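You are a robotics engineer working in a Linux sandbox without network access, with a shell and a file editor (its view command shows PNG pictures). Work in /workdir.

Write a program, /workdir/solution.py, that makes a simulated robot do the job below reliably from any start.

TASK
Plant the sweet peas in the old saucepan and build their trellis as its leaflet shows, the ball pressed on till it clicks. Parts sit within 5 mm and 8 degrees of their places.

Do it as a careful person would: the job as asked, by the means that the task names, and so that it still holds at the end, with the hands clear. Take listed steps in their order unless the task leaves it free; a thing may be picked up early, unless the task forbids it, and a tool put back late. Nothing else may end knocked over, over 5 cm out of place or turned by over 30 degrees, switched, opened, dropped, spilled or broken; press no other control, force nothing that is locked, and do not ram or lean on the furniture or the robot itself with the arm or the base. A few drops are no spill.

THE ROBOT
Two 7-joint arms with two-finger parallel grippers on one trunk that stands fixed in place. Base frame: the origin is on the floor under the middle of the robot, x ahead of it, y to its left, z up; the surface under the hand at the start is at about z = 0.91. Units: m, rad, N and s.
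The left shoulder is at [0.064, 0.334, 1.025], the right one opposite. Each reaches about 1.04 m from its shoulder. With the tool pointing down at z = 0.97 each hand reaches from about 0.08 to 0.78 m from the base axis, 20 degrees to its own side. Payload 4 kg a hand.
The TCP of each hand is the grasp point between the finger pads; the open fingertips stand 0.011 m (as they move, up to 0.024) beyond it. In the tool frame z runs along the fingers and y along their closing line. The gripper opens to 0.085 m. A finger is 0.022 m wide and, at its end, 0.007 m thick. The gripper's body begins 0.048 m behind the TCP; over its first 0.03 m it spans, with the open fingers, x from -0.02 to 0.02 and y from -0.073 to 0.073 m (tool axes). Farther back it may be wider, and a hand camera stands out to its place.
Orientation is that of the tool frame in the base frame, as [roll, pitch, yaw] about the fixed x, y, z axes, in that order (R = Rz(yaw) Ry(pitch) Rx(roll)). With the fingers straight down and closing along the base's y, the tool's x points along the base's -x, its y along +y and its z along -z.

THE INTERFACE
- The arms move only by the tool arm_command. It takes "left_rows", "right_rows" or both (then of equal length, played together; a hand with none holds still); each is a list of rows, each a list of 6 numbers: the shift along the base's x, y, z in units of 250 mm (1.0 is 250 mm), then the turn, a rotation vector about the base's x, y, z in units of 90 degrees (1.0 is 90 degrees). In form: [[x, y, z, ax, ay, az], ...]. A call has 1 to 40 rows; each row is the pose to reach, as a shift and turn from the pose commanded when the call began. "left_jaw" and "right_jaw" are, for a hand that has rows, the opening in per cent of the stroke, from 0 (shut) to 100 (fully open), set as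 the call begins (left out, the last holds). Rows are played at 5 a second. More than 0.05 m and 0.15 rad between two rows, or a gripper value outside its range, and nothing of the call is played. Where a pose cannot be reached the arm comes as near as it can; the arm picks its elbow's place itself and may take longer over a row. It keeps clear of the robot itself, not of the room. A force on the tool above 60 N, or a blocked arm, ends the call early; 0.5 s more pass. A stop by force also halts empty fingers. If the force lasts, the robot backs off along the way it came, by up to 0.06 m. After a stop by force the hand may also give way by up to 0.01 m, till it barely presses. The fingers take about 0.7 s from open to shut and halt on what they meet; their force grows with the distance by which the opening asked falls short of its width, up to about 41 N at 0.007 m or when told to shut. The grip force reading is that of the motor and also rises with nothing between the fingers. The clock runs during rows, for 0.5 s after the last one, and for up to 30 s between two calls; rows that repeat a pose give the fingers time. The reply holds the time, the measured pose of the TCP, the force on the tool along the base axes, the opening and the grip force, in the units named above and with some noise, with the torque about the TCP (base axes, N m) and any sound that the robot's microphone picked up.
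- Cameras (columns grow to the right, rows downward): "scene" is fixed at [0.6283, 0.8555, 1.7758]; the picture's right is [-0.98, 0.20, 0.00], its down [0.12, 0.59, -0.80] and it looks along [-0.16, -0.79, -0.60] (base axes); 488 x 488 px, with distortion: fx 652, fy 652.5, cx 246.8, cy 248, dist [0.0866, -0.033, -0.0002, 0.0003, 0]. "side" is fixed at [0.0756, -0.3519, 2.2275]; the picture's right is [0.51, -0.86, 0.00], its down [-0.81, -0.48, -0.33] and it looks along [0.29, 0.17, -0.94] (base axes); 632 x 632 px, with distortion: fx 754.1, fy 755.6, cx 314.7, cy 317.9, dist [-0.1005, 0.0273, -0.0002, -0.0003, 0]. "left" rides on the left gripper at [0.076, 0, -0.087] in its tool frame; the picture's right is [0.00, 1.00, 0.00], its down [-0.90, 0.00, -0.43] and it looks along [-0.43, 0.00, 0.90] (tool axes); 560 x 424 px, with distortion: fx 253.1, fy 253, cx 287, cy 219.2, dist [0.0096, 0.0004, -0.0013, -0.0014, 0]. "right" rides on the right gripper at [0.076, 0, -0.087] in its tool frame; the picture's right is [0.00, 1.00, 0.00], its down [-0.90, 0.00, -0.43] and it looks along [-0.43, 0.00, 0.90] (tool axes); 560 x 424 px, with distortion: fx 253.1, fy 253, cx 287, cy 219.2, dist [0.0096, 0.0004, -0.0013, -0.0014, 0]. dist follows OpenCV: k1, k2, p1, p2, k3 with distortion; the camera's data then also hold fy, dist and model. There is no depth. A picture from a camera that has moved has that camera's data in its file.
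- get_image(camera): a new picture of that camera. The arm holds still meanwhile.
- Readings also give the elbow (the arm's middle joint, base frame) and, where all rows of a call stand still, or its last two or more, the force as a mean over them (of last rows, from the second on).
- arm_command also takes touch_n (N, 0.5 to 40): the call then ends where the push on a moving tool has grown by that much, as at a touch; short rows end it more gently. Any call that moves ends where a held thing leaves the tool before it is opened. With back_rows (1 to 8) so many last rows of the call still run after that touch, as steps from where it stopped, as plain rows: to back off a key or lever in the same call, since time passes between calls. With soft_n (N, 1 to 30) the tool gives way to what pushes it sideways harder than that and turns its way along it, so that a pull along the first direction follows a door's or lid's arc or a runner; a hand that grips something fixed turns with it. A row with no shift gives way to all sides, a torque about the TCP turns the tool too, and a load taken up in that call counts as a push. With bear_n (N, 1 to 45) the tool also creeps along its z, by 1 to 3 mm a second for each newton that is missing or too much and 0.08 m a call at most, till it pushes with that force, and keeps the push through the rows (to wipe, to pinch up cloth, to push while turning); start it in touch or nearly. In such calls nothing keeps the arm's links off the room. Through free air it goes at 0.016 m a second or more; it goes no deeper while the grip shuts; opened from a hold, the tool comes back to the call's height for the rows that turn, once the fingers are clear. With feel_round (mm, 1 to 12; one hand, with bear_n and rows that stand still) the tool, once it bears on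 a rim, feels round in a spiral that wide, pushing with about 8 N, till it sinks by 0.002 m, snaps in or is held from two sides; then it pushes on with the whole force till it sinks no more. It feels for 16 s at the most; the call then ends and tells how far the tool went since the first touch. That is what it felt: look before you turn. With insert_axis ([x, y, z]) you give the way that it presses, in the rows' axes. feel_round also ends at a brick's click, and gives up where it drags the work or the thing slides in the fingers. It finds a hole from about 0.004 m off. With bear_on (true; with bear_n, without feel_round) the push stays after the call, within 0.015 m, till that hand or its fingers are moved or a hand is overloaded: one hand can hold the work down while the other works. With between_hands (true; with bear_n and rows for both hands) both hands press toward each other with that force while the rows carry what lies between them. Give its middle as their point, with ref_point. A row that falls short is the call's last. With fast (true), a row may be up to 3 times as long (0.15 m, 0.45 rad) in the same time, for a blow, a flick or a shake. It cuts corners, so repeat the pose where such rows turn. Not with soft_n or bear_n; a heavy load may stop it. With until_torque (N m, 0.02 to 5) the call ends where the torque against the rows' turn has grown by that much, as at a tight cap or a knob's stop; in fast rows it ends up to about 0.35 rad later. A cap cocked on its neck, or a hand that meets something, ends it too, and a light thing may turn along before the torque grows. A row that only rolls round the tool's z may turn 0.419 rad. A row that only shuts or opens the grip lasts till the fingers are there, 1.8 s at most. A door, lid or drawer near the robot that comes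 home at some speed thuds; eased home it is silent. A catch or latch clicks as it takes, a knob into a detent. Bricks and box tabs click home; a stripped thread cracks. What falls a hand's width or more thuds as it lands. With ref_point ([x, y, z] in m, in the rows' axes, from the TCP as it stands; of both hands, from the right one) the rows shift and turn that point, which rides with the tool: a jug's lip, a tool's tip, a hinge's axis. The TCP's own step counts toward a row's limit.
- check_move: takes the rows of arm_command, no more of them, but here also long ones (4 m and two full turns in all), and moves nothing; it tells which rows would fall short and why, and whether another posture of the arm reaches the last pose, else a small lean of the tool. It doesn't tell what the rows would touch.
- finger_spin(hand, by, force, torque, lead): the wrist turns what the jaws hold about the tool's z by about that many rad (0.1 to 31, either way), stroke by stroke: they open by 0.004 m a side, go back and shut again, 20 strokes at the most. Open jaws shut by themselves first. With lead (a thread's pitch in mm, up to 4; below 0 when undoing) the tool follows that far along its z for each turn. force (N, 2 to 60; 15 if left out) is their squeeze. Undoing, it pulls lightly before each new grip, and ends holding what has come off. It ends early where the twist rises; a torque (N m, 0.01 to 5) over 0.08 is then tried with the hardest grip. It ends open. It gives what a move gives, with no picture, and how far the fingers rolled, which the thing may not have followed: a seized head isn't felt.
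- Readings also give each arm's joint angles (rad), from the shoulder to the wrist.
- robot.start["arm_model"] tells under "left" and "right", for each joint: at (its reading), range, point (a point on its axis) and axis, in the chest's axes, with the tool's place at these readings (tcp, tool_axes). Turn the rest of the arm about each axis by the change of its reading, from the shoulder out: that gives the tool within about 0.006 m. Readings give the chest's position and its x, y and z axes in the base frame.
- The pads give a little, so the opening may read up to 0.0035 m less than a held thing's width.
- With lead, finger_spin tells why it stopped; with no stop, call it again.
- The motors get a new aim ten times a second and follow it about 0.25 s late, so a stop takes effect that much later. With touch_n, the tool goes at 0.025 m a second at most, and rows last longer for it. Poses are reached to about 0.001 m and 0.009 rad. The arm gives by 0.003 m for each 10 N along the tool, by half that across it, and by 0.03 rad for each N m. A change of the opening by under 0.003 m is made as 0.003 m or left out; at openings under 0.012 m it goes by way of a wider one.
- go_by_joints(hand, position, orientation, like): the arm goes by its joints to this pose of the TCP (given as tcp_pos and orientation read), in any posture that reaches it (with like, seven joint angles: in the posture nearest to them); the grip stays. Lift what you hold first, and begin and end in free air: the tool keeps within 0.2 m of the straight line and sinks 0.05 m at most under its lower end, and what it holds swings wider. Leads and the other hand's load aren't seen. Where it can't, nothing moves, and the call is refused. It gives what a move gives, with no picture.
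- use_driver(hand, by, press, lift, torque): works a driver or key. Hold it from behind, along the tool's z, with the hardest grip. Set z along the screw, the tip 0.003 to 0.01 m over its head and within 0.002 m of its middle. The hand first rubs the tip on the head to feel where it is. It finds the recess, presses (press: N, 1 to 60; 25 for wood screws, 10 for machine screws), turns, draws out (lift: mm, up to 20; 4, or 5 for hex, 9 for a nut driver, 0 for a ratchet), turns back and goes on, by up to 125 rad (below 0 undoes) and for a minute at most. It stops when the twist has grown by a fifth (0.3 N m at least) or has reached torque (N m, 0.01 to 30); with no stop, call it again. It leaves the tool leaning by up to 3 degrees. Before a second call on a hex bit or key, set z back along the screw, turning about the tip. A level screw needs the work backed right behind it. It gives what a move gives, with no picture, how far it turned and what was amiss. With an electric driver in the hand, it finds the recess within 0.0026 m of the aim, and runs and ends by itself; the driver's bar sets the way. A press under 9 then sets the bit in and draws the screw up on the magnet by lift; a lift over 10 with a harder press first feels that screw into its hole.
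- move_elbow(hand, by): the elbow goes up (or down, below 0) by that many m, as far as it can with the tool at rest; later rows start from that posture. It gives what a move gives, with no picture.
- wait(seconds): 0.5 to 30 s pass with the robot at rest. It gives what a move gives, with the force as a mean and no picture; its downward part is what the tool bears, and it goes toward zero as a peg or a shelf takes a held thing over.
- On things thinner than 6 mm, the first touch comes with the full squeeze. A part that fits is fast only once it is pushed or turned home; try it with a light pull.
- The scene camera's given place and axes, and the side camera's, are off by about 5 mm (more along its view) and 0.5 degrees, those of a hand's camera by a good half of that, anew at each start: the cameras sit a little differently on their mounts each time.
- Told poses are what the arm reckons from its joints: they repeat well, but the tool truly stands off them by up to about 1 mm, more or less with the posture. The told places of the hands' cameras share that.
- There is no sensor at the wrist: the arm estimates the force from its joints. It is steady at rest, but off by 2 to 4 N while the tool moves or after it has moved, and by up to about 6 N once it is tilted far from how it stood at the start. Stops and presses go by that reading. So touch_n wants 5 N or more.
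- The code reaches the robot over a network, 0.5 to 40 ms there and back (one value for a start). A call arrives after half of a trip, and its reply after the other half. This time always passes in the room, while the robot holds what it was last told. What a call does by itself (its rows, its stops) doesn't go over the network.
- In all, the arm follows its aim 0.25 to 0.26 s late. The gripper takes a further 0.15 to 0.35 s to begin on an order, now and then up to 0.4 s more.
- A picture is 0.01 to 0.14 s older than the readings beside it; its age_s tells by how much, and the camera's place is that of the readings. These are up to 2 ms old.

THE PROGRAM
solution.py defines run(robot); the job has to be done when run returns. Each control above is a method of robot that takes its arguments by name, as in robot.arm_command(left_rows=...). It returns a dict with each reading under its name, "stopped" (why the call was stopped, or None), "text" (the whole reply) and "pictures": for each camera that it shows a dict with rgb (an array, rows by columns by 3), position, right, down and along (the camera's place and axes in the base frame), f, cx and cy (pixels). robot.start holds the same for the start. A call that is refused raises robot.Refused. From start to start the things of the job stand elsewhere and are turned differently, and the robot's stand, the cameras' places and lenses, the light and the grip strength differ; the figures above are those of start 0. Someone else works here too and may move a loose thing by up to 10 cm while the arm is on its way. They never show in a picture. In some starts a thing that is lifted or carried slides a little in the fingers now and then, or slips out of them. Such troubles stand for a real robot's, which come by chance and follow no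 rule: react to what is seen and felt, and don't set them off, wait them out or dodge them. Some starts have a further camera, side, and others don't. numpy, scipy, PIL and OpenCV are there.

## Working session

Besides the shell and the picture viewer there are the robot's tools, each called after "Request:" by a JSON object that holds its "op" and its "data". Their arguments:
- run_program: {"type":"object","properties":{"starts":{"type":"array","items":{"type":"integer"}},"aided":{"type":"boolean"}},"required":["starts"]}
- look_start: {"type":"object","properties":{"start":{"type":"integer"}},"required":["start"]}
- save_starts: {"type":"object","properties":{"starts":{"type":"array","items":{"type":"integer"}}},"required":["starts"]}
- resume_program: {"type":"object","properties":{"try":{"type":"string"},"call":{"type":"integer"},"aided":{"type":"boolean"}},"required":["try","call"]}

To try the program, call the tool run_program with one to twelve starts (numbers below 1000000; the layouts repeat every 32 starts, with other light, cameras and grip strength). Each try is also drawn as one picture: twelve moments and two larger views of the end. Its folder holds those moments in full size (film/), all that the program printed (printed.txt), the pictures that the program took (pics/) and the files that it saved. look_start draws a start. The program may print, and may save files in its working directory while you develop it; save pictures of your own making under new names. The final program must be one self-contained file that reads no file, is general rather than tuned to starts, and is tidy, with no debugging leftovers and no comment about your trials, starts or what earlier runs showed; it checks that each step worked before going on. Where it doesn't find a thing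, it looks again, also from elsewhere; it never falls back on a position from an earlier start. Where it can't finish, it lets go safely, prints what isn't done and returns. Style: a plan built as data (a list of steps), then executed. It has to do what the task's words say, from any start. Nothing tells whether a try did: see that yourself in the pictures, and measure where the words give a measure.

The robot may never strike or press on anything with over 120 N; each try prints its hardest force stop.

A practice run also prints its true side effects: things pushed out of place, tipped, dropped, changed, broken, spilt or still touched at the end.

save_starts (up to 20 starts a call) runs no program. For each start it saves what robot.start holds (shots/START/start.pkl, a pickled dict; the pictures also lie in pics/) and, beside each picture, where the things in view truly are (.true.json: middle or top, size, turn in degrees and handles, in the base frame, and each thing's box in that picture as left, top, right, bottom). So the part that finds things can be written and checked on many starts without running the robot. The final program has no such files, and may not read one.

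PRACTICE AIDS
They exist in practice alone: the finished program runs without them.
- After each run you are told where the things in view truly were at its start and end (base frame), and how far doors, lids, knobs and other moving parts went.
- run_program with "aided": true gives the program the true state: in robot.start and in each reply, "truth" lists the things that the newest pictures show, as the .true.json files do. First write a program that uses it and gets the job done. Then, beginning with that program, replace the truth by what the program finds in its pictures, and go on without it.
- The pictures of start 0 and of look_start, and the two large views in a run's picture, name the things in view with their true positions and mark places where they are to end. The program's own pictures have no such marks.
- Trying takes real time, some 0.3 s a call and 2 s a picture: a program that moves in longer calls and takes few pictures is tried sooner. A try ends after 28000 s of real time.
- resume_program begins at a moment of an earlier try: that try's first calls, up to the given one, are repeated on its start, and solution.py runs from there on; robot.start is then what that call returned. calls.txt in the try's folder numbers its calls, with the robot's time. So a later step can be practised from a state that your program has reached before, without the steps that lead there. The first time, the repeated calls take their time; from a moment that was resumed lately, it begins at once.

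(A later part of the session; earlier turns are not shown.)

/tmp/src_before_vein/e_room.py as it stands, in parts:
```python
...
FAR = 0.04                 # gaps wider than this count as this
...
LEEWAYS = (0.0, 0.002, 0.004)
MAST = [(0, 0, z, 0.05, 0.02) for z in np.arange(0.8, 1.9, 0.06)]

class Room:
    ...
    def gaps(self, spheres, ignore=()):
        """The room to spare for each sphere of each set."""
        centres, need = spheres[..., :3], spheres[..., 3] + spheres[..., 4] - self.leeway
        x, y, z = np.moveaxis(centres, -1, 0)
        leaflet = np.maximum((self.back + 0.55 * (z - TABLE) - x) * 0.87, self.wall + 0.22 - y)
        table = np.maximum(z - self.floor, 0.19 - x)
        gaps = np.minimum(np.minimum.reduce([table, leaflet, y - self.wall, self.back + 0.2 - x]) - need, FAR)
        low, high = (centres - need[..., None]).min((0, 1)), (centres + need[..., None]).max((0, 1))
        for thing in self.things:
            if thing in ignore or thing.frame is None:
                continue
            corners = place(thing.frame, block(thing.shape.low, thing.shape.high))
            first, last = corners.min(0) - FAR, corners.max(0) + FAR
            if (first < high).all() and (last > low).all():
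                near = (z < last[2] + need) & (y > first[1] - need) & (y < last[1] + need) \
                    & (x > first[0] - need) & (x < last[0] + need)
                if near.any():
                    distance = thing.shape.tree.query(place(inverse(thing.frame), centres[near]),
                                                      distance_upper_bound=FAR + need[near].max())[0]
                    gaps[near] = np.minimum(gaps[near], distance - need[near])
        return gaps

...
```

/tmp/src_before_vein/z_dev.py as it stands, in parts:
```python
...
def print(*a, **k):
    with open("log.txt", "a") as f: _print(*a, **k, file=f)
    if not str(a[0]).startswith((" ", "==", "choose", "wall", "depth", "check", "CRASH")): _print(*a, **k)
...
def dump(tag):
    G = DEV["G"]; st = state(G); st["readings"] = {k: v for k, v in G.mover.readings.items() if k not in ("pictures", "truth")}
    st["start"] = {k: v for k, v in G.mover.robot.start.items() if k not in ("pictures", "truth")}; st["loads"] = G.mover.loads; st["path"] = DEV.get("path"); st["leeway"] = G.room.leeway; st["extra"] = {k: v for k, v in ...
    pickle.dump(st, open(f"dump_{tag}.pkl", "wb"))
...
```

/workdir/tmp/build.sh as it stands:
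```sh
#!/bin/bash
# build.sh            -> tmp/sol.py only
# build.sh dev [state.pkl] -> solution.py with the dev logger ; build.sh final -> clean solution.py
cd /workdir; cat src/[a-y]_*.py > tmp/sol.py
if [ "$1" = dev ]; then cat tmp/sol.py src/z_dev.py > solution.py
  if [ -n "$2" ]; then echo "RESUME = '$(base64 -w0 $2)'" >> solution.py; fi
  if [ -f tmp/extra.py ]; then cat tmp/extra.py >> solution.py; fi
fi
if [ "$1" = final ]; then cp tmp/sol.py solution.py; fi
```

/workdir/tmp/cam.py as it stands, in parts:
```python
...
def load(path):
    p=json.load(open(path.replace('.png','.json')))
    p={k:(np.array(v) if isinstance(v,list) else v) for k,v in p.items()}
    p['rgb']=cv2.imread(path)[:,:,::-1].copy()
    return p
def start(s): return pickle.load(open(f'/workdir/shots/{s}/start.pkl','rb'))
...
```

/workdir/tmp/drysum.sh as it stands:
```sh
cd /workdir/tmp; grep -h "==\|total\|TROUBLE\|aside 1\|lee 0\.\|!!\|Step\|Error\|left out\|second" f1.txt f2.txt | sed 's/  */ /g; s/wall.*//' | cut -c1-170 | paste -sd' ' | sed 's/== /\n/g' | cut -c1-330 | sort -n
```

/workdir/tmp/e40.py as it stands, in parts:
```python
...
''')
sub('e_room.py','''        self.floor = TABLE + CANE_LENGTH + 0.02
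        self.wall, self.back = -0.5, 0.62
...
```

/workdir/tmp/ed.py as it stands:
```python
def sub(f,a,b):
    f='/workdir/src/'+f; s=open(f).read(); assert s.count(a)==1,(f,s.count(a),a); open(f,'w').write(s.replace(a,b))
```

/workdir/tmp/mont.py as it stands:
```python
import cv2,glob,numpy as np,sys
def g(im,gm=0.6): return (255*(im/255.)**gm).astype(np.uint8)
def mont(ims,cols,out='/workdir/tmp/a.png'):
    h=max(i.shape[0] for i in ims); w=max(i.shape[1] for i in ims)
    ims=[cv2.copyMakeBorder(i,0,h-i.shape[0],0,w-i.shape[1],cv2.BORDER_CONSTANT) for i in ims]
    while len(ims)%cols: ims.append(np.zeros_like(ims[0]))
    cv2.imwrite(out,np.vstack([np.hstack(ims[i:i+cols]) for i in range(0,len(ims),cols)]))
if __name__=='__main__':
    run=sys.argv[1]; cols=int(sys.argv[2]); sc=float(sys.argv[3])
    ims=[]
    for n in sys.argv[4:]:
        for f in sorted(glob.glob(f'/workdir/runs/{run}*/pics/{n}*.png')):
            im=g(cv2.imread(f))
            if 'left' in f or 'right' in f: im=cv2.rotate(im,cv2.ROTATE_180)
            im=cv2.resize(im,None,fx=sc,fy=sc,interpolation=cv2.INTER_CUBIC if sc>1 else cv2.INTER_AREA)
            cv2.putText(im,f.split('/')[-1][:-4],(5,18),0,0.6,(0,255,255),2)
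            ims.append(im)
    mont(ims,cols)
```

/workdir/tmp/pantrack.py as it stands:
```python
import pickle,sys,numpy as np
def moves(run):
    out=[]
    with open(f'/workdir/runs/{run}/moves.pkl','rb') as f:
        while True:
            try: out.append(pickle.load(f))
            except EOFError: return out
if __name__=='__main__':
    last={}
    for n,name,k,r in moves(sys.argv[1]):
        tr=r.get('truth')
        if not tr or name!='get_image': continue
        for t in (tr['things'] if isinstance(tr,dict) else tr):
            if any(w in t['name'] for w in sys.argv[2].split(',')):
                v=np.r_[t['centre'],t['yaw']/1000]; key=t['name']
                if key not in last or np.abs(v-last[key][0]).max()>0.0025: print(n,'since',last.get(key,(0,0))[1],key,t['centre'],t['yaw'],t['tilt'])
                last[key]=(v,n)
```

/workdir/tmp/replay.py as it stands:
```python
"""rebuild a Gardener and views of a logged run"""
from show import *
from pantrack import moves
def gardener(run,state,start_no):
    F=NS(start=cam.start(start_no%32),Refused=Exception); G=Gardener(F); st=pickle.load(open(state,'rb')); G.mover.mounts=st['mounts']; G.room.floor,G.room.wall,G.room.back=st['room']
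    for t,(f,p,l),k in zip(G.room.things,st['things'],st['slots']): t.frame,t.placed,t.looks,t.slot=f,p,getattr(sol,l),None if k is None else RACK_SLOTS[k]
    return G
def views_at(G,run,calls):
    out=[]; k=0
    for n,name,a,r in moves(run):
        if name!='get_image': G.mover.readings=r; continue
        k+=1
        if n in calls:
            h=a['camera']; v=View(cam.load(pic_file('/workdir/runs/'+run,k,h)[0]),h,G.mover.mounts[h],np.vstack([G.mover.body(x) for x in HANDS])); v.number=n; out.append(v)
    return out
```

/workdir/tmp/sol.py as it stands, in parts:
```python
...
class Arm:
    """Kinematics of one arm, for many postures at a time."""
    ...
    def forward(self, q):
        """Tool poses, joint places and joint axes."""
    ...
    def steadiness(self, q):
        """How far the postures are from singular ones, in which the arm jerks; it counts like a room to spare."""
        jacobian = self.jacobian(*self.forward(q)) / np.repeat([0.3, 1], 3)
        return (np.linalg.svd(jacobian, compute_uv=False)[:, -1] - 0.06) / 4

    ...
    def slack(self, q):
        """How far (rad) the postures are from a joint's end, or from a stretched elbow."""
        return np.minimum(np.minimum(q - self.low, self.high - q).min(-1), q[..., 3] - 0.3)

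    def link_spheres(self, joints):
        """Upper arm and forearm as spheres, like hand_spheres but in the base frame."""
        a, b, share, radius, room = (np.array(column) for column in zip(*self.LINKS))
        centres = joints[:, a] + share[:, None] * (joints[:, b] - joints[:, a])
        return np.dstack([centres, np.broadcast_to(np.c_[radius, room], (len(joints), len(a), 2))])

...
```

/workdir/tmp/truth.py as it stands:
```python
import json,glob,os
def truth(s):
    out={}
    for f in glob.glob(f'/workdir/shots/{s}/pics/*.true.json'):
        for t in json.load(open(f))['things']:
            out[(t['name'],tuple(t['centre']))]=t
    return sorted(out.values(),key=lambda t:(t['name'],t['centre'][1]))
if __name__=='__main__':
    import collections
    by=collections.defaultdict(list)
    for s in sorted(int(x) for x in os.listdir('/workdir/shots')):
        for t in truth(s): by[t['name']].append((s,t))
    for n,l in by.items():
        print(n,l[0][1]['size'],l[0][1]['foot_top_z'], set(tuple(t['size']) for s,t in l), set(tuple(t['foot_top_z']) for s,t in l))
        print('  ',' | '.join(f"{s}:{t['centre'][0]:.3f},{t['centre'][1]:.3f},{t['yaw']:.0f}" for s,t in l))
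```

```bash
cd /workdir/tmp; cat > qe2.py <<'E'
from replay import *
np.set_printoptions(precision=2,suppress=True,linewidth=220)
R=pickle.load(open('/workdir/tmp/qe.pkl','rb'))
out=[]; arms={}
for r in R:
    run,n,h,a,b,e,el0,el1,p0,goal,wall,st=r
    no=int(run.split('start')[1])%32
    if (no,h) not in arms:
        try: s=cam.start(no)
        except Exception: s=cam.start(0)
        arms[no,h]=Arm(s,h)
    A=arms[no,h]; T,J,_=A.forward(np.array([a,b,e]))
    dev=np.linalg.norm(J[1,3]-J[2,3]); L=A.link_spheres(J[1:2])[0]
    dm=np.hypot(L[:,0],L[:,1]); k=dm.argmin()
    Q=np.linspace(a,b,7)
    out.append((dev,run,n,h,J[1,3],J[2,3],J[1,5],dm[k],L[k,2],A.steadiness(Q).min(),b,np.abs(b-a).max(),A.slack(b)))
pickle.dump(out,open('qe2.pkl','wb'))
print(np.histogram([o[0] for o in out],[0,.01,.02,.03,.05,.08,.12,1])[0])
for o in sorted(out,key=lambda o:-o[0])[:45]: print('%.3f'%o[0],o[1],o[2],o[3][0],'elb',o[4],'->',o[5],'wrist',o[6],'mast %.3f z %.2f steady %.3f'%o[7:10],o[10],'%.2f sl %.2f'%o[11:])
E
python qe2.py
```

```text
[11054   726    76     5     4     1    11]
0.327 046_start52 366 r elb [-0.36 -0.28  1.02] -> [-0.21 -0.12  1.27] wrist [-0.27 -0.43  1.27] mast 0.323 z 1.02 steady 0.062 [-0.15 -1.6   0.53  1.96 -0.39  1.39  1.07] 0.70 sl 0.57
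0.232 054_start416 225 l elb [-0.34  0.31  1.15] -> [-0.23  0.43  1.32] wrist [-0.25  0.12  1.39] mast 0.279 z 1.39 steady 0.101 [-0.08 -1.25 -0.63  1.56  0.31  1.44  0.05] 0.46 sl 0.60
0.211 046_start52 367 r elb [-0.34 -0.28  1.14] -> [-0.24 -0.1   1.21] wrist [-0.14 -0.35  1.37] mast 0.323 z 1.05 steady 0.113 [-0.14 -1.29  0.19  2.03 -0.44  1.21  0.96] 1.09 sl 0.50
0.207 054_start82 252 r elb [-0.26 -0.25  1.29] -> [-0.18 -0.43  1.36] wrist [ 0.05 -0.23  1.35] mast 0.231 z 1.34 steady 0.027 [-0.27 -0.89 -0.38  2.2  -1.84  0.53 -1.4 ] 0.24 sl 0.33
0.205 054_start416 224 l elb [-0.32  0.31  1.2 ] -> [-0.23  0.45  1.31] wrist [-0.17  0.18  1.45] mast 0.247 z 1.45 steady 0.106 [-0.08 -1.13 -0.44  1.64  0.13  1.42  0.28] 0.47 sl 0.62
0.194 054_start416 226 l elb [-0.35  0.31  1.13] -> [-0.27  0.4   1.28] wrist [-0.29  0.1   1.35] mast 0.304 z 1.35 steady 0.098 [-0.08 -1.31 -0.72  1.52  0.4   1.46 -0.06] 0.52 sl 0.58
0.171 054_start416 223 l elb [-0.3   0.31  1.25] -> [-0.23  0.46  1.3 ] wrist [-0.09  0.24  1.48] mast 0.256 z 1.48 steady 0.109 [-0.08 -1.01 -0.25  1.72 -0.05  1.39  0.5 ] 0.42 sl 0.65
0.158 054_start416 227 l elb [-0.35  0.31  1.1 ] -> [-0.3   0.38  1.23] wrist [-0.32  0.08  1.31] mast 0.331 z 1.31 steady 0.095 [-0.07 -1.38 -0.82  1.48  0.49  1.47 -0.17] 0.46 sl 0.57
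0.155 054_start416 228 l elb [-0.36  0.31  1.08] -> [-0.31  0.36  1.21] wrist [-0.35  0.06  1.27] mast 0.331 z 1.04 steady 0.092 [-0.07 -1.44 -0.91  1.44  0.58  1.48 -0.28] 0.40 sl 0.56
0.141 053_start416 172 r elb [-0.2  -0.23  1.34] -> [-0.17 -0.37  1.38] wrist [ 0.11 -0.22  1.4 ] mast 0.228 z 1.38 steady 0.028 [-0.38 -0.7  -0.43  2.03  0.99  0.1   1.85] 0.34 sl 0.50
0.128 054_start416 229 l elb [-0.36  0.31  1.05] -> [-0.33  0.35  1.17] wrist [-0.38  0.04  1.21] mast 0.332 z 1.03 steady 0.089 [-0.07 -1.5  -1.01  1.41  0.67  1.5  -0.39] 0.42 sl 0.55
0.106 050_start113 147 r elb [ 0.19 -0.11  1.36] -> [ 0.14 -0.18  1.41] wrist [ 0.42 -0.32  1.42] mast 0.222 z 1.36 steady 0.004 [ 1.08  0.64  1.91  1.56  1.57 -0.53  1.03] 0.37 sl 0.97
0.079 054_start416 230 l elb [-0.36  0.31  1.07] -> [-0.34  0.31  1.15] wrist [-0.39  0.    1.15] mast 0.331 z 1.04 steady 0.082 [-0.08 -1.45 -1.33  1.36  0.57  1.35 -0.68] 0.46 sl 0.69
0.068 050_start113 146 r elb [ 0.24 -0.1   1.33] -> [ 0.2  -0.14  1.37] wrist [ 0.48 -0.29  1.42] mast 0.252 z 1.25 steady 0.013 [ 0.95  0.74  1.82  1.4   1.32 -0.36  0.99] 0.29 sl 1.10
0.058 050_start114 248 r elb [-0.25 -0.27  1.3 ] -> [-0.24 -0.32  1.32] wrist [ 0.06 -0.24  1.32] mast 0.247 z 1.32 steady 0.011 [-0.21 -0.86 -0.38  2.31 -2.    0.05 -1.44] 0.36 sl 0.22
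0.058 051_start146 208 r elb [-0.17 -0.28  1.37] -> [-0.16 -0.33  1.38] wrist [ 0.14 -0.22  1.38] mast 0.244 z 1.38 steady 0.016 [-0.24 -0.6  -0.46  2.09 -0.99 -0.08 -1.61] 0.59 sl 0.44
0.045 051_start153 241 l elb [-0.19  0.43  1.35] -> [-0.16  0.47  1.36] wrist [0.04 0.26 1.48] mast 0.259 z 1.48 steady 0.013 [ 0.37 -0.69 -0.25  1.8  -2.7  -0.17  2.31] 0.54 sl 0.36
0.040 051_start121 178 r elb [ 0.02 -0.19  1.42] -> [ 0.05 -0.21  1.43] wrist [ 0.32 -0.14  1.37] mast 0.191 z 1.42 steady 0.011 [ 1.96  0.34  1.75  1.78 -1.25 -0.36 -1.7 ] 0.46 sl 0.75
0.035 046_start52 363 r elb [-0.28 -0.3   1.27] -> [-0.28 -0.34  1.27] wrist [-0.04 -0.29  1.47] mast 0.288 z 1.47 steady -0.013 [-0.1  -0.96 -0.11  1.83 -1.54 -0.02  1.48] 0.41 sl 0.70
0.032 046_start21 150 r elb [ 0.08 -0.19  1.42] -> [ 0.06 -0.22  1.43] wrist [ 0.25 -0.38  1.23] mast 0.208 z 1.42 steady 0.018 [-1.77 -0.32 -1.17  2.37  1.58 -0.7   1.38] 0.30 sl 0.16
0.031 046_start52 44 r elb [-0.14 -0.16  1.35] -> [-0.13 -0.13  1.34] wrist [ 0.16 -0.26  1.36] mast 0.193 z 1.36 steady 0.073 [ 2.49  0.66  2.77  2.18 -0.67  1.03 -2.41] 0.51 sl 0.29
0.030 053_start405 390 r elb [-0.21 -0.41  1.34] -> [-0.2  -0.44  1.34] wrist [ 0.1  -0.38  1.42] mast 0.347 z 1.10 steady 0.069 [-2.77  0.72 -2.83  2.03 -0.54  0.91  2.31] 0.41 sl 0.22
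0.029 052_start353 174 r elb [ 0.13 -0.37  1.44] -> [ 0.1  -0.36  1.44] wrist [ 0.19 -0.09  1.31] mast 0.210 z 1.31 steady 0.005 [-0.32  0.2  -1.57  2.01 -1.94 -1.43 -2.  ] 0.26 sl 0.52
0.028 054_start416 231 l elb [-0.36  0.31  1.09] -> [-0.35  0.3   1.12] wrist [-0.41 -0.    1.07] mast 0.331 z 1.04 steady 0.076 [-0.09 -1.4  -1.65  1.31  0.47  1.21 -0.97] 0.38 sl 0.80
0.028 053_start419 41 r elb [ 0.29 -0.44  1.36] -> [ 0.27 -0.45  1.37] wrist [ 0.16 -0.17  1.27] mast 0.231 z 1.27 steady 0.072 [ 2.68 -0.67  0.95  2.34  1.35  1.69  2.8 ] 0.54 sl 0.19
0.027 046_start21 392 r elb [-0.18 -0.4   1.36] -> [-0.18 -0.43  1.36] wrist [ 0.13 -0.36  1.31] mast 0.345 z 1.11 steady 0.025 [-2.77  0.65 -2.77  2.36 -1.09  0.41  1.41] 0.63 sl 0.17
0.026 052_start291 42 r elb [ 0.29 -0.44  1.36] -> [ 0.27 -0.45  1.37] wrist [ 0.16 -0.17  1.27] mast 0.231 z 1.27 steady 0.072 [ 2.67 -0.67  0.94  2.34  1.34  1.69  2.8 ] 0.53 sl 0.19
0.026 051_start147 229 l elb [-0.    0.55  1.38] -> [-0.02  0.54  1.38] wrist [0.18 0.32 1.47] mast 0.366 z 1.47 steady 0.103 [ 1.28 -0.59  0.39  1.83  0.17  1.54 -2.22] 0.59 sl 0.50
0.026 050_start113 188 r elb [ 0.01 -0.28  1.44] -> [-0.   -0.26  1.44] wrist [ 0.25 -0.15  1.29] mast 0.255 z 1.38 steady 0.013 [2.6  0.14 2.05 2.14 1.66 0.56 1.01] 0.34 sl 0.39
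0.025 046_start52 43 r elb [-0.07 -0.18  1.4 ] -> [-0.07 -0.16  1.39] wrist [ 0.24 -0.16  1.38] mast 0.177 z 1.39 steady 0.034 [ 2.37  0.48  2.26  1.94 -0.31  1.16 -2.27] 0.51 sl 0.59
0.025 048_start329 443 r elb [ 0.05 -0.18  1.42] -> [ 0.04 -0.2   1.43] wrist [ 0.28 -0.34  1.26] mast 0.187 z 1.42 steady 0.047 [-1.58 -0.35 -1.15  2.26 -1.09  1.01  1.53] 0.65 sl 0.27
0.025 046_start21 149 r elb [ 0.05 -0.21  1.43] -> [ 0.04 -0.23  1.43] wrist [ 0.25 -0.34  1.23] mast 0.213 z 1.43 steady 0.009 [-1.56 -0.28 -1.2   2.39  1.33 -0.71  1.5 ] 0.42 sl 0.14
0.025 050_start117 4 r elb [ 0.03 -0.44  1.43] -> [ 0.04 -0.46  1.43] wrist [ 0.3  -0.31  1.54] mast 0.359 z 1.13 steady 0.035 [-1.73  0.28 -2.2   1.39  0.27  1.72  2.73] 0.52 sl 0.32
0.025 046_start59 6 r elb [ 0.02 -0.44  1.43] -> [ 0.03 -0.46  1.42] wrist [ 0.29 -0.32  1.54] mast 0.361 z 1.13 steady 0.042 [-1.78  0.3  -2.26  1.4   0.29  1.73  2.72] 0.54 sl 0.31
0.025 050_start117 442 r elb [-0.08 -0.4   1.42] -> [-0.08 -0.42  1.41] wrist [ 0.22 -0.44  1.51] mast 0.344 z 1.12 steady 0.053 [-2.58  0.38 -2.44  1.55 -0.67  1.24  1.02] 0.44 sl 0.48
0.025 053_start405 385 r elb [-0.13 -0.43  1.38] -> [-0.13 -0.45  1.38] wrist [ 0.16 -0.32  1.42] mast 0.352 z 1.11 steady 0.061 [-2.58  0.55 -2.89  2.   -0.46  0.65  2.15] 0.54 sl 0.16
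0.024 048_start352 205 l elb [0.28 0.05 1.26] -> [0.27 0.06 1.28] wrist [ 0.04 -0.14  1.22] mast 0.136 z 1.23 steady 0.099 [ 0.93  1.   -1.43  1.58  1.4   1.92 -2.4 ] 0.10 sl 0.12
0.024 048_start352 204 l elb [0.29 0.07 1.27] -> [0.27 0.08 1.28] wrist [ 0.05 -0.14  1.23] mast 0.141 z 1.23 steady 0.101 [ 0.89  0.98 -1.42  1.59  1.39  1.91 -2.32] 0.71 sl 0.13
0.024 050_start117 164 r elb [ 0.1  -0.2   1.42] -> [ 0.08 -0.22  1.43] wrist [ 0.26 -0.42  1.27] mast 0.224 z 1.42 steady 0.042 [-1.94 -0.31 -1.16  2.23  1.94 -0.62  1.32] 0.14 sl 0.30
0.024 053_start405 446 r elb [-0.09 -0.4   1.41] -> [-0.09 -0.42  1.41] wrist [ 0.21 -0.42  1.52] mast 0.344 z 1.12 steady 0.056 [-2.61  0.4  -2.55  1.55 -0.57  1.19  0.9 ] 0.48 sl 0.44
0.024 046_start21 441 r elb [-0.08 -0.4   1.41] -> [-0.08 -0.42  1.41] wrist [ 0.21 -0.43  1.53] mast 0.344 z 1.12 steady 0.054 [-2.59  0.39 -2.52  1.53 -0.58  1.21  0.9 ] 0.43 sl 0.46
0.024 050_start117 392 r elb [-0.18 -0.41  1.36] -> [-0.18 -0.43  1.36] wrist [ 0.13 -0.36  1.31] mast 0.347 z 1.11 steady 0.024 [-2.74  0.65 -2.77  2.36 -1.08  0.39  1.39] 0.21 sl 0.17
0.024 051_start145 116 r elb [ 0.01 -0.21  1.42] -> [ 0.01 -0.23  1.43] wrist [ 0.31 -0.2   1.33] mast 0.209 z 1.42 steady 0.034 [-1.26 -0.3  -1.37  1.96 -0.31  1.26  2.63] 0.35 sl 0.43
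0.024 051_start154 39 r elb [ 0.06 -0.26  1.44] -> [ 0.07 -0.24  1.44] wrist [ 0.35 -0.37  1.45] mast 0.271 z 1.44 steady 0.015 [-1.68 -0.14 -1.3   1.57 -0.78  1.09 -2.84] 0.18 sl 0.21
0.023 046_start21 391 r elb [-0.14 -0.41  1.39] -> [-0.14 -0.44  1.38] wrist [ 0.17 -0.37  1.37] mast 0.347 z 1.11 steady 0.057 [-2.66  0.55 -2.7   2.13 -0.73  0.74  0.86] 0.63 sl 0.35
```

```bash
cd /workdir/tmp; python - <<'E'
import pickle,numpy as np
np.set_printoptions(precision=2,suppress=True,linewidth=220)
O=pickle.load(open('qe2.pkl','rb'))
dev=np.array([o[0] for o in O]); ex=np.array([o[4][0] for o in O]); ey=np.array([abs(o[4][1]) for o in O]); st=np.array([o[9] for o in O]); q6=np.array([o[10][5] for o in O])
for lo,hi in zip([-1,-.3,-.26,-.22,-.19,-.16,-.12,-.05],[-.3,-.26,-.22,-.19,-.16,-.12,-.05,1]):
    m=(ex>=lo)&(ex<hi); print(lo,hi,m.sum(),(dev[m]>0.04).sum(),len(set(O[i][1] for i in np.nonzero(m)[0])))
print()
for lo,hi in zip([-1,0,.01,.02,.03,.05],[0,.01,.02,.03,.05,1]):
    m=(st>=lo)&(st<hi)&(ex>-0.16); print('steady',lo,hi,m.sum(),(dev[m]>0.04).sum())
for o in sorted([o for o in O if o[4][0]<-0.19],key=lambda o:(o[1],o[2]))[:70]: print('%.3f'%o[0],o[1],o[2],o[3][0],'elb',o[4],'wrist',o[6],'st %.3f'%o[9],o[10])
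E
```

```text
-1 -0.3 14 9 2
-0.3 -0.26 6 1 2
-0.26 -0.22 29 2 19
-0.22 -0.19 72 1 37
-0.19 -0.16 108 2 50
-0.16 -0.12 198 0 60
-0.12 -0.05 818 0 72
-0.05 1 10632 3 76

steady -1 0 133 0
steady 0 0.01 165 1
steady 0.01 0.02 550 2
steady 0.02 0.03 585 0
steady 0.03 0.05 2515 0
steady 0.05 1 7700 0
0.002 046_start25 366 r elb [-0.22 -0.35  1.34] wrist [ 0.05 -0.21  1.41] st 0.046 [ 0.05 -0.73 -0.43  2.02 -0.25  0.93 -0.04]
0.001 046_start25 375 r elb [-0.23 -0.36  1.33] wrist [ 0.05 -0.21  1.36] st 0.082 [ 0.09 -0.75 -0.49  2.16  0.1   0.63 -0.45]
0.003 046_start25 376 r elb [-0.23 -0.37  1.32] wrist [ 0.04 -0.21  1.31] st 0.064 [ 0.11 -0.77 -0.55  2.31  0.43  0.33 -0.85]
0.009 046_start52 302 r elb [-0.19 -0.44  1.34] wrist [-0.06 -0.17  1.41] st 0.061 [ 0.39 -0.71 -0.73  1.89 -2.6  -1.5  -1.27]
0.011 046_start52 309 r elb [-0.2  -0.43  1.34] wrist [-0.03 -0.18  1.41] st 0.099 [ 0.36 -0.72 -0.63  1.92 -2.58 -1.3  -1.97]
0.009 046_start52 310 r elb [-0.2  -0.43  1.34] wrist [-0.   -0.19  1.41] st 0.095 [ 0.34 -0.71 -0.54  1.96 -2.56 -1.12 -2.69]
0.007 046_start52 361 r elb [-0.19 -0.32  1.36] wrist [ 0.08 -0.2   1.48] st 0.058 [-0.08 -0.63 -0.43  1.77 -2.12 -0.72  1.69]
0.017 046_start52 362 r elb [-0.24 -0.31  1.32] wrist [ 0.02 -0.24  1.48] st 0.025 [-0.09 -0.79 -0.27  1.8  -1.83 -0.37  1.59]
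0.035 046_start52 363 r elb [-0.28 -0.3   1.27] wrist [-0.04 -0.29  1.47] st -0.013 [-0.1  -0.96 -0.11  1.83 -1.54 -0.02  1.48]
0.001 046_start52 364 r elb [-0.32 -0.29  1.21] wrist [-0.1  -0.33  1.44] st -0.006 [-0.11 -1.12  0.05  1.86 -1.25  0.34  1.38]
0.003 046_start52 365 r elb [-0.34 -0.29  1.15] wrist [-0.17 -0.36  1.4 ] st 0.025 [-0.12 -1.28  0.21  1.89 -0.96  0.69  1.28]
0.327 046_start52 366 r elb [-0.36 -0.28  1.02] wrist [-0.27 -0.43  1.27] st 0.062 [-0.15 -1.6   0.53  1.96 -0.39  1.39  1.07]
0.211 046_start52 367 r elb [-0.34 -0.28  1.14] wrist [-0.14 -0.35  1.37] st 0.113 [-0.14 -1.29  0.19  2.03 -0.44  1.21  0.96]
0.006 046_start52 368 r elb [-0.29 -0.29  1.26] wrist [ 0.   -0.28  1.39] st 0.099 [-0.14 -0.97 -0.16  2.11 -0.5   1.03  0.84]
0.006 046_start52 369 r elb [-0.2  -0.3   1.36] wrist [ 0.1  -0.21  1.35] st 0.077 [-0.14 -0.66 -0.51  2.19 -0.56  0.84  0.73]
0.002 046_start52 380 r elb [-0.2  -0.33  1.36] wrist [ 0.07 -0.24  1.49] st 0.090 [-0.01 -0.66 -0.3   1.76 -0.29  1.41  0.67]
0.011 046_start52 419 r elb [-0.2  -0.3   1.36] wrist [ 0.09 -0.18  1.42] st 0.077 [-0.13 -0.65 -0.53  1.93  0.37  0.61  2.44]
0.004 046_start54 297 r elb [-0.21 -0.37  1.35] wrist [ 0.03 -0.18  1.4 ] st 0.069 [ 0.13 -0.69 -0.58  1.98  0.12  0.74  0.96]
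0.006 046_start54 298 r elb [-0.2  -0.36  1.35] wrist [ 0.06 -0.2   1.41] st 0.081 [ 0.1  -0.67 -0.45  1.99  0.19  0.7   0.98]
0.002 046_start54 412 r elb [-0.21 -0.33  1.35] wrist [ 0.07 -0.26  1.46] st 0.071 [-0.03 -0.69 -0.24  1.87 -0.43  0.89 -2.47]
0.007 046_start54 433 r elb [-0.22 -0.36  1.34] wrist [ 0.07 -0.32  1.44] st 0.038 [ 0.08 -0.74 -0.04  1.98 -0.61  0.66 -2.58]
0.009 046_start55 430 r elb [-0.21 -0.35  1.34] wrist [ 0.04 -0.18  1.42] st 0.035 [ 0.06 -0.7  -0.54  1.92  0.48  0.44  2.35]
0.013 046_start56 286 r elb [-0.22 -0.36  1.34] wrist [ 0.03 -0.17  1.29] st 0.028 [ 0.08 -0.71 -0.77  2.3   0.45  0.69  2.  ]
0.008 048_start320 397 r elb [-0.19 -0.33  1.36] wrist [ 0.12 -0.33  1.34] st 0.035 [-0.02 -0.64 -0.01  2.29 -1.2   0.56  1.29]
0.001 048_start352 164 r elb [-0.2  -0.22  1.34] wrist [ 0.11 -0.26  1.27] st 0.009 [-0.43 -0.72 -0.42  2.47 -1.27 -0.43 -1.9 ]
0.009 050_start112 155 r elb [-0.22 -0.31  1.34] wrist [-0.13 -0.3   1.64] st 0.014 [-0.1  -0.74 -0.05  1.04  1.99  0.35  1.56]
0.058 050_start114 248 r elb [-0.25 -0.27  1.3 ] wrist [ 0.06 -0.24  1.32] st 0.011 [-0.21 -0.86 -0.38  2.31 -2.    0.05 -1.44]
0.012 050_start114 476 r elb [-0.2  -0.21  1.34] wrist [ 0.08 -0.36  1.34] st 0.059 [-0.45 -0.74  0.08  2.3  -1.55  1.34  1.59]
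0.003 050_start115 297 r elb [-0.19 -0.33  1.36] wrist [ 0.1  -0.44  1.43] st 0.072 [-0.01 -0.64  0.4   1.97  2.75 -1.29  0.95]
0.003 050_start116 325 r elb [-0.21 -0.33  1.35] wrist [ 0.03 -0.39  1.54] st 0.020 [-0.03 -0.7   0.21  1.61  1.1  -0.32 -0.32]
0.011 050_start116 415 r elb [-0.2  -0.3   1.36] wrist [ 0.09 -0.18  1.42] st 0.065 [-0.14 -0.65 -0.56  1.94  0.43  0.61  2.35]
0.002 050_start118 321 r elb [-0.2  -0.36  1.35] wrist [ 0.06 -0.2   1.41] st 0.080 [ 0.11 -0.67 -0.45  1.99  0.2   0.7   0.97]
0.000 050_start118 456 r elb [-0.21 -0.3   1.35] wrist [ 0.08 -0.31  1.46] st 0.049 [-0.15 -0.7  -0.06  1.89 -0.75  0.9  -2.45]
0.006 050_start119 292 r elb [-0.2  -0.35  1.35] wrist [ 0.07 -0.2   1.41] st 0.074 [ 0.05 -0.67 -0.46  1.98  0.13  0.68  1.03]
0.006 050_start119 393 r elb [-0.24 -0.29  1.32] wrist [ 0.01 -0.18  1.48] st 0.053 [-0.17 -0.79 -0.49  1.72  0.59  1.22  0.94]
0.006 050_start119 430 r elb [-0.2  -0.34  1.35] wrist [ 0.1  -0.31  1.43] st 0.016 [ 0.   -0.67 -0.05  1.99  2.42 -0.39  0.66]
0.011 050_start120 298 r elb [-0.22 -0.36  1.34] wrist [ 0.03 -0.17  1.29] st 0.028 [ 0.09 -0.71 -0.77  2.29  0.44  0.7   2.  ]
0.003 050_start121 481 r elb [-0.22 -0.35  1.34] wrist [ 0.06 -0.22  1.4 ] st 0.046 [ 0.04 -0.73 -0.42  2.03 -0.28  0.93  0.  ]
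0.001 050_start121 491 r elb [-0.23 -0.36  1.33] wrist [ 0.05 -0.21  1.36] st 0.082 [ 0.07 -0.75 -0.48  2.17  0.07  0.62 -0.42]
0.007 050_start121 492 r elb [-0.23 -0.36  1.32] wrist [ 0.04 -0.21  1.31] st 0.065 [ 0.1  -0.77 -0.55  2.31  0.41  0.32 -0.81]
0.003 051_start121 316 r elb [-0.21 -0.33  1.35] wrist [ 0.1  -0.32  1.4 ] st 0.052 [-0.04 -0.7  -0.03  2.09  0.29  0.6   1.09]
0.001 051_start121 470 r elb [-0.22 -0.34  1.34] wrist [ 0.05 -0.2   1.4 ] st 0.045 [ 0.03 -0.72 -0.49  2.01 -0.19  0.92 -0.16]
0.002 051_start121 480 r elb [-0.23 -0.36  1.32] wrist [ 0.04 -0.21  1.31] st 0.066 [ 0.09 -0.77 -0.55  2.3   0.41  0.32 -0.82]
0.005 051_start144 45 r elb [-0.19 -0.29  1.36] wrist [ 0.1  -0.18  1.32] st 0.068 [-0.17 -0.64 -0.68  2.22 -0.09  0.8  -1.18]
0.008 051_start144 46 r elb [-0.24 -0.27  1.32] wrist [ 0.06 -0.17  1.27] st 0.075 [-0.21 -0.8  -0.78  2.35 -0.15  0.61 -1.92]
0.001 051_start144 48 r elb [-0.2  -0.26  1.35] wrist [ 0.11 -0.21  1.31] st 0.076 [-0.28 -0.67 -0.58  2.28 -0.3   0.79 -1.34]
0.001 051_start144 194 r elb [-0.2  -0.16  1.31] wrist [ 0.11 -0.21  1.36] st 0.093 [-0.59 -0.82 -0.51  2.14  2.72 -1.07  0.08]
0.006 051_start145 307 r elb [-0.21 -0.34  1.35] wrist [ 0.06 -0.19  1.41] st 0.066 [ 0.03 -0.69 -0.49  1.97  0.11  0.76  1.04]
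0.006 051_start145 308 r elb [-0.2  -0.35  1.35] wrist [ 0.07 -0.21  1.41] st 0.081 [ 0.05 -0.67 -0.44  1.99  0.12  0.68  1.07]
0.005 051_start145 435 r elb [-0.21 -0.32  1.34] wrist [ 0.09 -0.36  1.42] st 0.051 [-0.05 -0.71  0.1   2.04 -1.13  1.04  1.18]
0.002 051_start146 151 r elb [-0.23 -0.27  1.33] wrist [ 0.08 -0.32  1.37] st 0.037 [-0.23 -0.77 -0.06  2.21 -0.68  0.02 -2.04]
0.002 051_start146 152 r elb [-0.19 -0.3   1.36] wrist [ 0.12 -0.28  1.38] st 0.015 [-0.13 -0.64 -0.22  2.15 -1.16 -0.22 -1.81]
0.002 051_start147 204 r elb [-0.2  -0.27  1.35] wrist [ 0.1  -0.32  1.44] st 0.075 [-0.25 -0.68 -0.06  1.95 -0.    1.35 -0.07]
0.011 051_start148 309 r elb [-0.2  -0.32  1.36] wrist [ 0.07 -0.28  1.51] st 0.091 [-0.08 -0.66 -0.15  1.69  2.89 -1.15  0.15]
0.010 051_start148 426 r elb [-0.2  -0.31  1.35] wrist [ 0.09 -0.2   1.41] st 0.070 [-0.09 -0.66 -0.49  1.98  0.38  0.55  2.45]
0.010 051_start150 299 r elb [-0.21 -0.33  1.35] wrist [ 0.07 -0.2   1.41] st 0.069 [-0.03 -0.68 -0.48  1.97  0.21  0.78  1.34]
0.009 051_start150 300 r elb [-0.22 -0.32  1.34] wrist [ 0.06 -0.2   1.41] st 0.084 [-0.05 -0.72 -0.46  1.99 -0.03  0.69  1.2 ]
0.009 051_start150 387 r elb [-0.23 -0.35  1.32] wrist [ 0.08 -0.31  1.31] st 0.032 [ 0.05 -0.78 -0.06  2.4  -1.13  0.47  1.15]
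0.008 051_start150 439 r elb [-0.22 -0.36  1.34] wrist [ 0.09 -0.36  1.42] st 0.053 [ 0.08 -0.72  0.11  2.03 -1.04  0.97  1.08]
0.005 051_start151 291 r elb [-0.21 -0.35  1.35] wrist [ 0.05 -0.18  1.43] st 0.073 [ 0.04 -0.68 -0.52  1.91  0.13  0.77  1.  ]
0.006 051_start151 292 r elb [-0.2  -0.35  1.35] wrist [ 0.07 -0.2   1.41] st 0.081 [ 0.06 -0.67 -0.46  1.98  0.15  0.69  1.02]
0.007 051_start151 436 r elb [-0.21 -0.34  1.35] wrist [ 0.04 -0.17  1.43] st 0.040 [ 0.02 -0.69 -0.56  1.87  0.45  0.5   2.38]
0.002 051_start153 393 r elb [-0.22 -0.35  1.34] wrist [ 0.05 -0.22  1.4 ] st 0.046 [ 0.06 -0.73 -0.41  2.03 -0.27  0.92 -0.02]
0.001 051_start153 403 r elb [-0.23 -0.36  1.33] wrist [ 0.05 -0.21  1.36] st 0.082 [ 0.09 -0.75 -0.48  2.17  0.09  0.63 -0.44]
0.006 051_start153 404 r elb [-0.23 -0.37  1.32] wrist [ 0.04 -0.21  1.31] st 0.065 [ 0.11 -0.77 -0.55  2.31  0.43  0.33 -0.84]
0.002 051_start153 454 r elb [-0.22 -0.29  1.34] wrist [ 0.08 -0.31  1.44] st 0.037 [-0.16 -0.73 -0.07  1.96 -0.81  0.8  -2.41]
0.002 052_start121 424 r elb [-0.22 -0.34  1.34] wrist [ 0.05 -0.2   1.4 ] st 0.045 [ 0.02 -0.72 -0.48  2.   -0.21  0.93 -0.14]
0.001 052_start121 433 r elb [-0.23 -0.35  1.33] wrist [ 0.05 -0.2   1.36] st 0.083 [ 0.06 -0.75 -0.52  2.16  0.11  0.63 -0.49]
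0.003 052_start121 434 r elb [-0.23 -0.37  1.32] wrist [ 0.04 -0.21  1.31] st 0.065 [ 0.1  -0.77 -0.55  2.31  0.42  0.32 -0.83]
0.002 052_start289 288 r elb [-0.19 -0.34  1.36] wrist [ 0.11 -0.27  1.38] st 0.079 [ 0.04 -0.63 -0.22  2.15 -0.    0.86 -0.45]
```

```bash
cd /workdir/tmp; cp -r ../src /tmp/src_before_fence; python - <<'E'
from ed import sub
sub('e_room.py', "MAST = [(0, 0, z, 0.05, 0.02) for z in np.arange(0.8, 1.9, 0.06)]",
"""REAR = -0.35               # with an elbow farther back, the robot does not keep to the posture asked for
# the robot's mast, and a second one behind it so that no arm goes round its back
MAST = [(x, 0, z, 0.05, 0.02) for x, step in ((0, 0.06), (-0.16, 0.1)) for z in np.arange(0.8, 2.15, step)]""")
sub('e_room.py', "        gaps = np.minimum(np.minimum.reduce([table, leaflet, y - self.wall, self.back + 0.2 - x]) - need, FAR)",
"""        bounds = np.minimum.reduce([table, leaflet, y - self.wall, self.back + 0.2 - x, x - REAR])
        gaps = np.minimum(bounds - need, FAR)""")
E
cat dry.sh; bash build.sh; cat fake.py | head -70
```

```text
#!/bin/bash
cd /workdir/tmp; export OMP_NUM_THREADS=1 OPENBLAS_NUM_THREADS=1
python -u fake.py $(seq 0 2 ${1:-27}) > f1.txt 2>&1 &
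python -u fake.py $(seq 1 2 ${1:-27}) > f2.txt 2>&1 &
wait
"""kinematics-only dry run with truth as vision"""
import sys,time,traceback,warnings; warnings.simplefilter('ignore')
import sol
from dev import *
def angle(a,b): return np.degrees(np.arccos(np.clip(unit(a)@unit(b),-1,1)))
class Refused(Exception): pass
class Fake:
    Refused=Refused
    def __init__(s,n):
        s.start=cam.start(n); s.r=dict(s.start); s.arms={h:Arm(s.start,h) for h in HANDS}; s.t=0; s.n=0; s.grip=None
    def set(s,h,q):
        T=s.arms[h].forward(q[None])[0][0]; s.r[h+'_joint angles']=list(q); s.r[h+'_tcp_pos']=T[:3,3]; s.r[h+'_orientation']=Rotation.from_matrix(T[:3,:3]).as_euler('xyz'); s.r['stopped']=None; s.r['text']=''; s.n+=1
        return dict(s.r)
    def go_by_joints(s,hand,position,orientation,like):
        s.least=min(getattr(s,'least',9),4*s.arms[hand].steadiness(np.linspace(s.r[hand+'_joint angles'],like,12)).min()+0.06); s.t+=0.7+3*np.abs(np.array(like)-s.r[hand+'_joint angles']).max(); return s.set(hand,np.array(like))
    def arm_command(s,**k):
        h='left' if 'left_rows' in k else 'right'; q=np.array(s.r[h+'_joint angles']); T=s.arms[h].forward(q[None])[0][0]
        if h+'_jaw' in k: s.r[h+'_width']=k[h+'_jaw']*0.00085 if not s.grip else s.next
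        for r in k[h+'_rows']:
            r=np.array(r)*np.repeat([0.25,np.pi/2],3); G=pose(T[:3,3]+r[:3],twist(r)[:3,:3]@T[:3,:3]); q2,ok=s.arms[h].follow(q[None],G); q=q2[0]; s.t+=0.2
            if not ok[0] or s.arms[h].slack(q)<0: print('   !! line unreachable',h,s.arms[h].slack(q)); break
        s.t+=0.5
        return s.set(h,q)
NAMES={'old red saucepan':'saucepan','cane rack':'rack','beaded cane':'cane','sweet pea label':'label','blue trellis hoop':'blue','white trellis hoop':'white','green trellis dome':'dome','yellow ball finial':'ball','sweet pea seedling':'seedling'}
def setup(n):
    F=Fake(n); G=Gardener(F); T=true_frames(truth(n)); G.room.measure(start_views(n)); G.room.wall=round(G.room.wall/0.05)*0.05+0.001
    fr={NAMES[k]:v for k,v in T.items() if k in NAMES}
    if 'ball' in fr:
        t=[t for t in truth(n) if 'ball' in t['name']][0]; fr['ball']=[pose(t['centre'])@turn(Z,t['yaw'])@turn(Y,90)@pose((0,0,-0.0197))]
    if 'rack' not in fr: fr['rack']=[pose(np.mean([f[:3,3] for f in fr['cane']+fr['label']],0)-0.005*Z,fr['label'][0][:3,:3])]
    def find(thing,*a,**k):
        if thing.frame is None:
            l=fr.get(thing.name.split()[0])
            if l: thing.frame=l.pop()
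            else: G.room.things.remove(thing); [st.parts.remove(thing) for st in G.steps if thing in st.parts]; print('  no truth for',thing.name)
        return True
    G.eyes.find=G.eyes.spot=find; G.eyes.confirm=lambda *a:True; G.eyes.heed=lambda *a:None
    class V: hand='left'; told=np.eye(4)
    G.mover.view=lambda h:V(); sol.fit=lambda *a,**k:{h:np.eye(4) for h in HANDS}; G.room.measure=lambda v:None
    def check(step,part,hand):
        if np.linalg.norm((part.frame-step.entry_pose(G.pan))[:2,3])>0.02: return False
        part.placed=True; part.frame=G.pan.frame@step.seat if step.parts[0].period!=120 else shifted(part.frame,((G.pan.frame@step.seat)[2,3]-part.frame[2,3])*Z); return True
    G.check=check; G.press=lambda st:setattr(G.mover,'snapped',True); G.measure=lambda *a,**k:(G.held.in_tool,True); G.glance=lambda:None; G.log=[]; ch=G.choose
    def choose(st):
        o=ch(st); tz=o[3].tool[:3,:3]; F.next=o[3].width; G.log.append(f'[{o[2]} aside {int(o[1])} lee {G.room.leeway} w {o[3].width} tilt {angle(tz[:,2],-Z):.0f} cost {o[3].cost:.1f}]'); return o
    G.choose=choose
    jaw=G.mover.jaw
    def j(h,w):
        F.grip=abs(w-0.03)<1e-6 and F.next==0.038 or w<0.002 or abs(w-0.0145)<1e-6; return jaw(h,w)
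    G.mover.jaw=j
    return F,G
import pickle
def dump(G,n):
    pickle.dump({'things':{t.name:(t.frame,t.placed) for t in G.room.things},'r':G.mover.readings,'held':G.held and (G.held.part.name,G.held.hand,G.held.in_tool,G.held.width,None),'loads':G.mover.loads},open(f'/tmp/fake{n}.pkl','wb'))
def undump(n):
    F,G=setup(n); d=pickle.load(open(f'/tmp/fake{n}.pkl','rb')); G.room.floor=TABLE
    for t in list(G.room.things):
        if t.name in d['things']: t.frame,t.placed=d['things'][t.name]
    F.r=dict(d['r']); G.mover.readings=F.r; G.mover.loads=d['loads']
    if d['held']: G.held=Held([t for t in G.room.things if t.name==d['held'][0]][0],*d['held'][1:],False)
    return G,G.steps[sum(t.placed for t in G.room.things)]
if __name__=='__main__':
  sol.print=lambda *a:None if a[0] in ('depth',) else print('   ',*a)
  for n in map(int,sys.argv[1:]):
    t0=time.time(); F,G=setup(n); print(f'== {n} wall {G.room.wall:.3f} back {G.room.back:.3f}')
    try:
        G.eyes.survey(); print(f'survey cpu {time.time()-t0:.1f} sim {F.t:.0f} calls {F.n}')
        for st in G.steps:
            t0=time.time(); s0=F.t; n0=F.n; G.cur=st
            if not [p for p in st.parts if not p.placed]: continue
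```

```bash
cd /workdir/tmp; timeout 570 bash dry.sh 27; bash drysum.sh | cut -c1-200
```

```text
0  stand the label in its slot [right aside 0 lee 0.004 w 0.016 tilt 50 cost 1.5] cpu 13.5 sim 48 calls 34 total sim 472 least sv 0.004 
1  slide on the blue hoop [left aside 1 lee 0 w 0.007 tilt 40 cost 1.0] [right aside 0 lee 0 w 0.0244 tilt 50 cost 0.0] cpu 39.6 sim 69 calls 44 total sim 474 least sv 0.043 
2  slide on the blue hoop [left aside 0 lee 0.002 w 0.0244 tilt 40 cost 0.8] cpu 4.2 sim 50 calls 27 total sim 489 least sv 0.09 
3  total sim 494 least sv 0.099 
4  total sim 469 least sv 0.015 
5  total sim 492 least sv 0.045 
6  total sim 446 least sv 0.085 
7  total sim 451 least sv 0.1 
8  total sim 455 least sv 0.024 
9  total sim 483 least sv 0.005 
10  total sim 478 least sv 0.102 
11  press on the ball [right aside 1 lee 0 w 0.0395 tilt 90 cost 3.0] [right aside 0 lee 0 w 0.03 tilt 88 cost 0.9] cpu 61.6 sim 71 calls 40 total sim 526 least sv 0.101 
12  total sim 437 least sv 0.139 
13  total sim 479 least sv 0.063 
14  total sim 506 least sv 0.028 
15  total sim 440 least sv 0.143 
16  total sim 478 least sv 0.1 
17  total sim 457 least sv 0.012 
18  total sim 462 least sv 0.005 
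19 
20  total sim 483 least sv 0.103 
22  
```

```bash
cd /workdir/tmp; pgrep -af fake.py; export OMP_NUM_THREADS=1 OPENBLAS_NUM_THREADS=1; (python -u fake.py 19 21 23 25 27 > f1.txt 2>&1 & python -u fake.py 22 24 26 > f2.txt 2>&1 & wait); bash drysum.sh | cut -c1-200
```

```text
19  total sim 459 least sv 0.1 
21  total sim 465 least sv 0.022 
22  total sim 440 least sv 0.008 
23  total sim 449 least sv 0.001 
24  total sim 465 least sv 0.067 
25  total sim 469 least sv 0.101 
26  total sim 490 least sv 0.007
27  total sim 457 least sv 0.101 
```

```bash
cd /workdir/tmp; export OMP_NUM_THREADS=1 OPENBLAS_NUM_THREADS=1; mkdir -p /tmp/old; cat /tmp/src_before_fence/[a-y]_*.py > /tmp/old/sol.py; cp fake.py dev.py cam.py mont.py /tmp/old/ 2>/dev/null; head -12 dev.py; cd /tmp/old; (python -u fake.py 22 23 26 17 > o1.txt 2>&1 & python -u fake.py 18 9 4 0 > o2.txt 2>&1 & wait); grep -h "==\|total\|Error" o1.txt o2.txt | cut -c1-80
```

```text
import time,sys
from sol import *
import cam, mont
from truth import truth
np.set_printoptions(precision=4,suppress=True,linewidth=170)
def tool_of(d,h): return pose(d[h+'_tcp_pos'],Rotation.from_euler('xyz',d[h+'_orientation']).as_matrix())
def start_views(s):
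    d=cam.start(s); sp=np.vstack([Arm(d,h).spheres(np.array([d[h+'_joint angles']]),hand_spheres(d[h+'_width']))[0] for h in HANDS])
    return [View(d['pictures'][h],h,np.eye(4),sp) for h in HANDS]
_d=cam.start(0); MOUNT=inverse(tool_of(_d,'left'))@camera_pose(_d['pictures']['left'])
def file_view(f,width=0.085,corr=np.eye(4)):
    p=cam.load(f); h='left' if 'left' in f else 'right'
ModuleNotFoundError: No module named 'truth'
ModuleNotFoundError: No module named 'truth'
```

```bash
cd /workdir/tmp; export OMP_NUM_THREADS=1 OPENBLAS_NUM_THREADS=1; cp truth.py /tmp/old/; cd /tmp/old; (python -u fake.py 22 23 26 17 > o1.txt 2>&1 & python -u fake.py 18 9 4 0 > o2.txt 2>&1 & wait); grep -h "==\|total\|Error" o1.txt o2.txt | cut -c1-80
```

```text
== 22 wall -0.499 back 0.669
total sim 439 least sv 0.007
== 23 wall -0.499 back 0.667
total sim 448 least sv 0.092
== 26 wall -0.499 back 0.717
total sim 490 least sv 0.007
== 17 wall -0.499 back 0.667
total sim 457 least sv 0.012
== 18 wall -0.499 back 0.663
total sim 471 least sv 0.098
== 9 wall -0.499 back 0.715
total sim 483 least sv 0.005
== 4 wall -0.499 back 0.717
total sim 469 least sv 0.015
== 0 wall -0.499 back 0.665
total sim 470 least sv 0.004
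```

```bash
cd /workdir; bash tmp/build.sh dev; awk 'length>120{print FILENAME": "FNR}' src/[a-y]*.py; python -m pyflakes tmp/sol.py 2>&1 | head; python - <<'E'
import ast,re
src=open('/workdir/tmp/sol.py').read(); t=ast.parse(src)
names=set()
for n in ast.walk(t):
    if isinstance(n,(ast.FunctionDef,ast.ClassDef)): names.add(n.name)
for n in t.body:
    if isinstance(n,ast.Assign):
        for x in ast.walk(n.targets[0]):
            if isinstance(x,ast.Name): names.add(x.id)
    if isinstance(n,(ast.Import,ast.ImportFrom)):
        for a in n.names: names.add((a.asname or a.name).split('.')[0])
print([n for n in names if len(re.findall(r'\b'+n+r'\b',src))<2])
E
cat src/a_geometry.py | head -50
```

```text
python3.13: No module named pyflakes
['run', '__post_init__']
"""Plant the sweet peas in the saucepan and build their trellis, as the leaflet shows.

The hand cameras find each part by fitting its outline. A small planner picks the
hand, the grip and the arm's posture. One hand carries the part while both cameras
line it up with its place. Lengths are in m, poses are 4 x 4 matrices.
"""
import re
import warnings
from contextlib import suppress
from dataclasses import dataclass, field
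from functools import partial
from itertools import product

import cv2
import numpy as np
from scipy.spatial import ConvexHull, cKDTree
from scipy.spatial.distance import cdist
from scipy.spatial.transform import Rotation

HANDS = ("left", "right")
SIDES = {"left": 1, "right": -1}
X, Y, Z = np.eye(3)
TABLE = 0.91


class Trouble(Exception):
    """Something did not go as planned; the step may be tried again."""


class NoRoom(Trouble):
    """There is no place or no way for an arm."""


class Moved(Trouble):
    """Something is not where it was, so the way has to be planned anew."""


class Slipped(Trouble):
    """The held part has left the fingers."""


# ---------------------------------------------------------------- geometry

def unit(v):
    return v / np.linalg.norm(v, axis=-1, keepdims=True)


def turns(axis, angles):
    """Rotation matrices about one axis, for one angle or many (rad)."""
    x, y, z = axis
```

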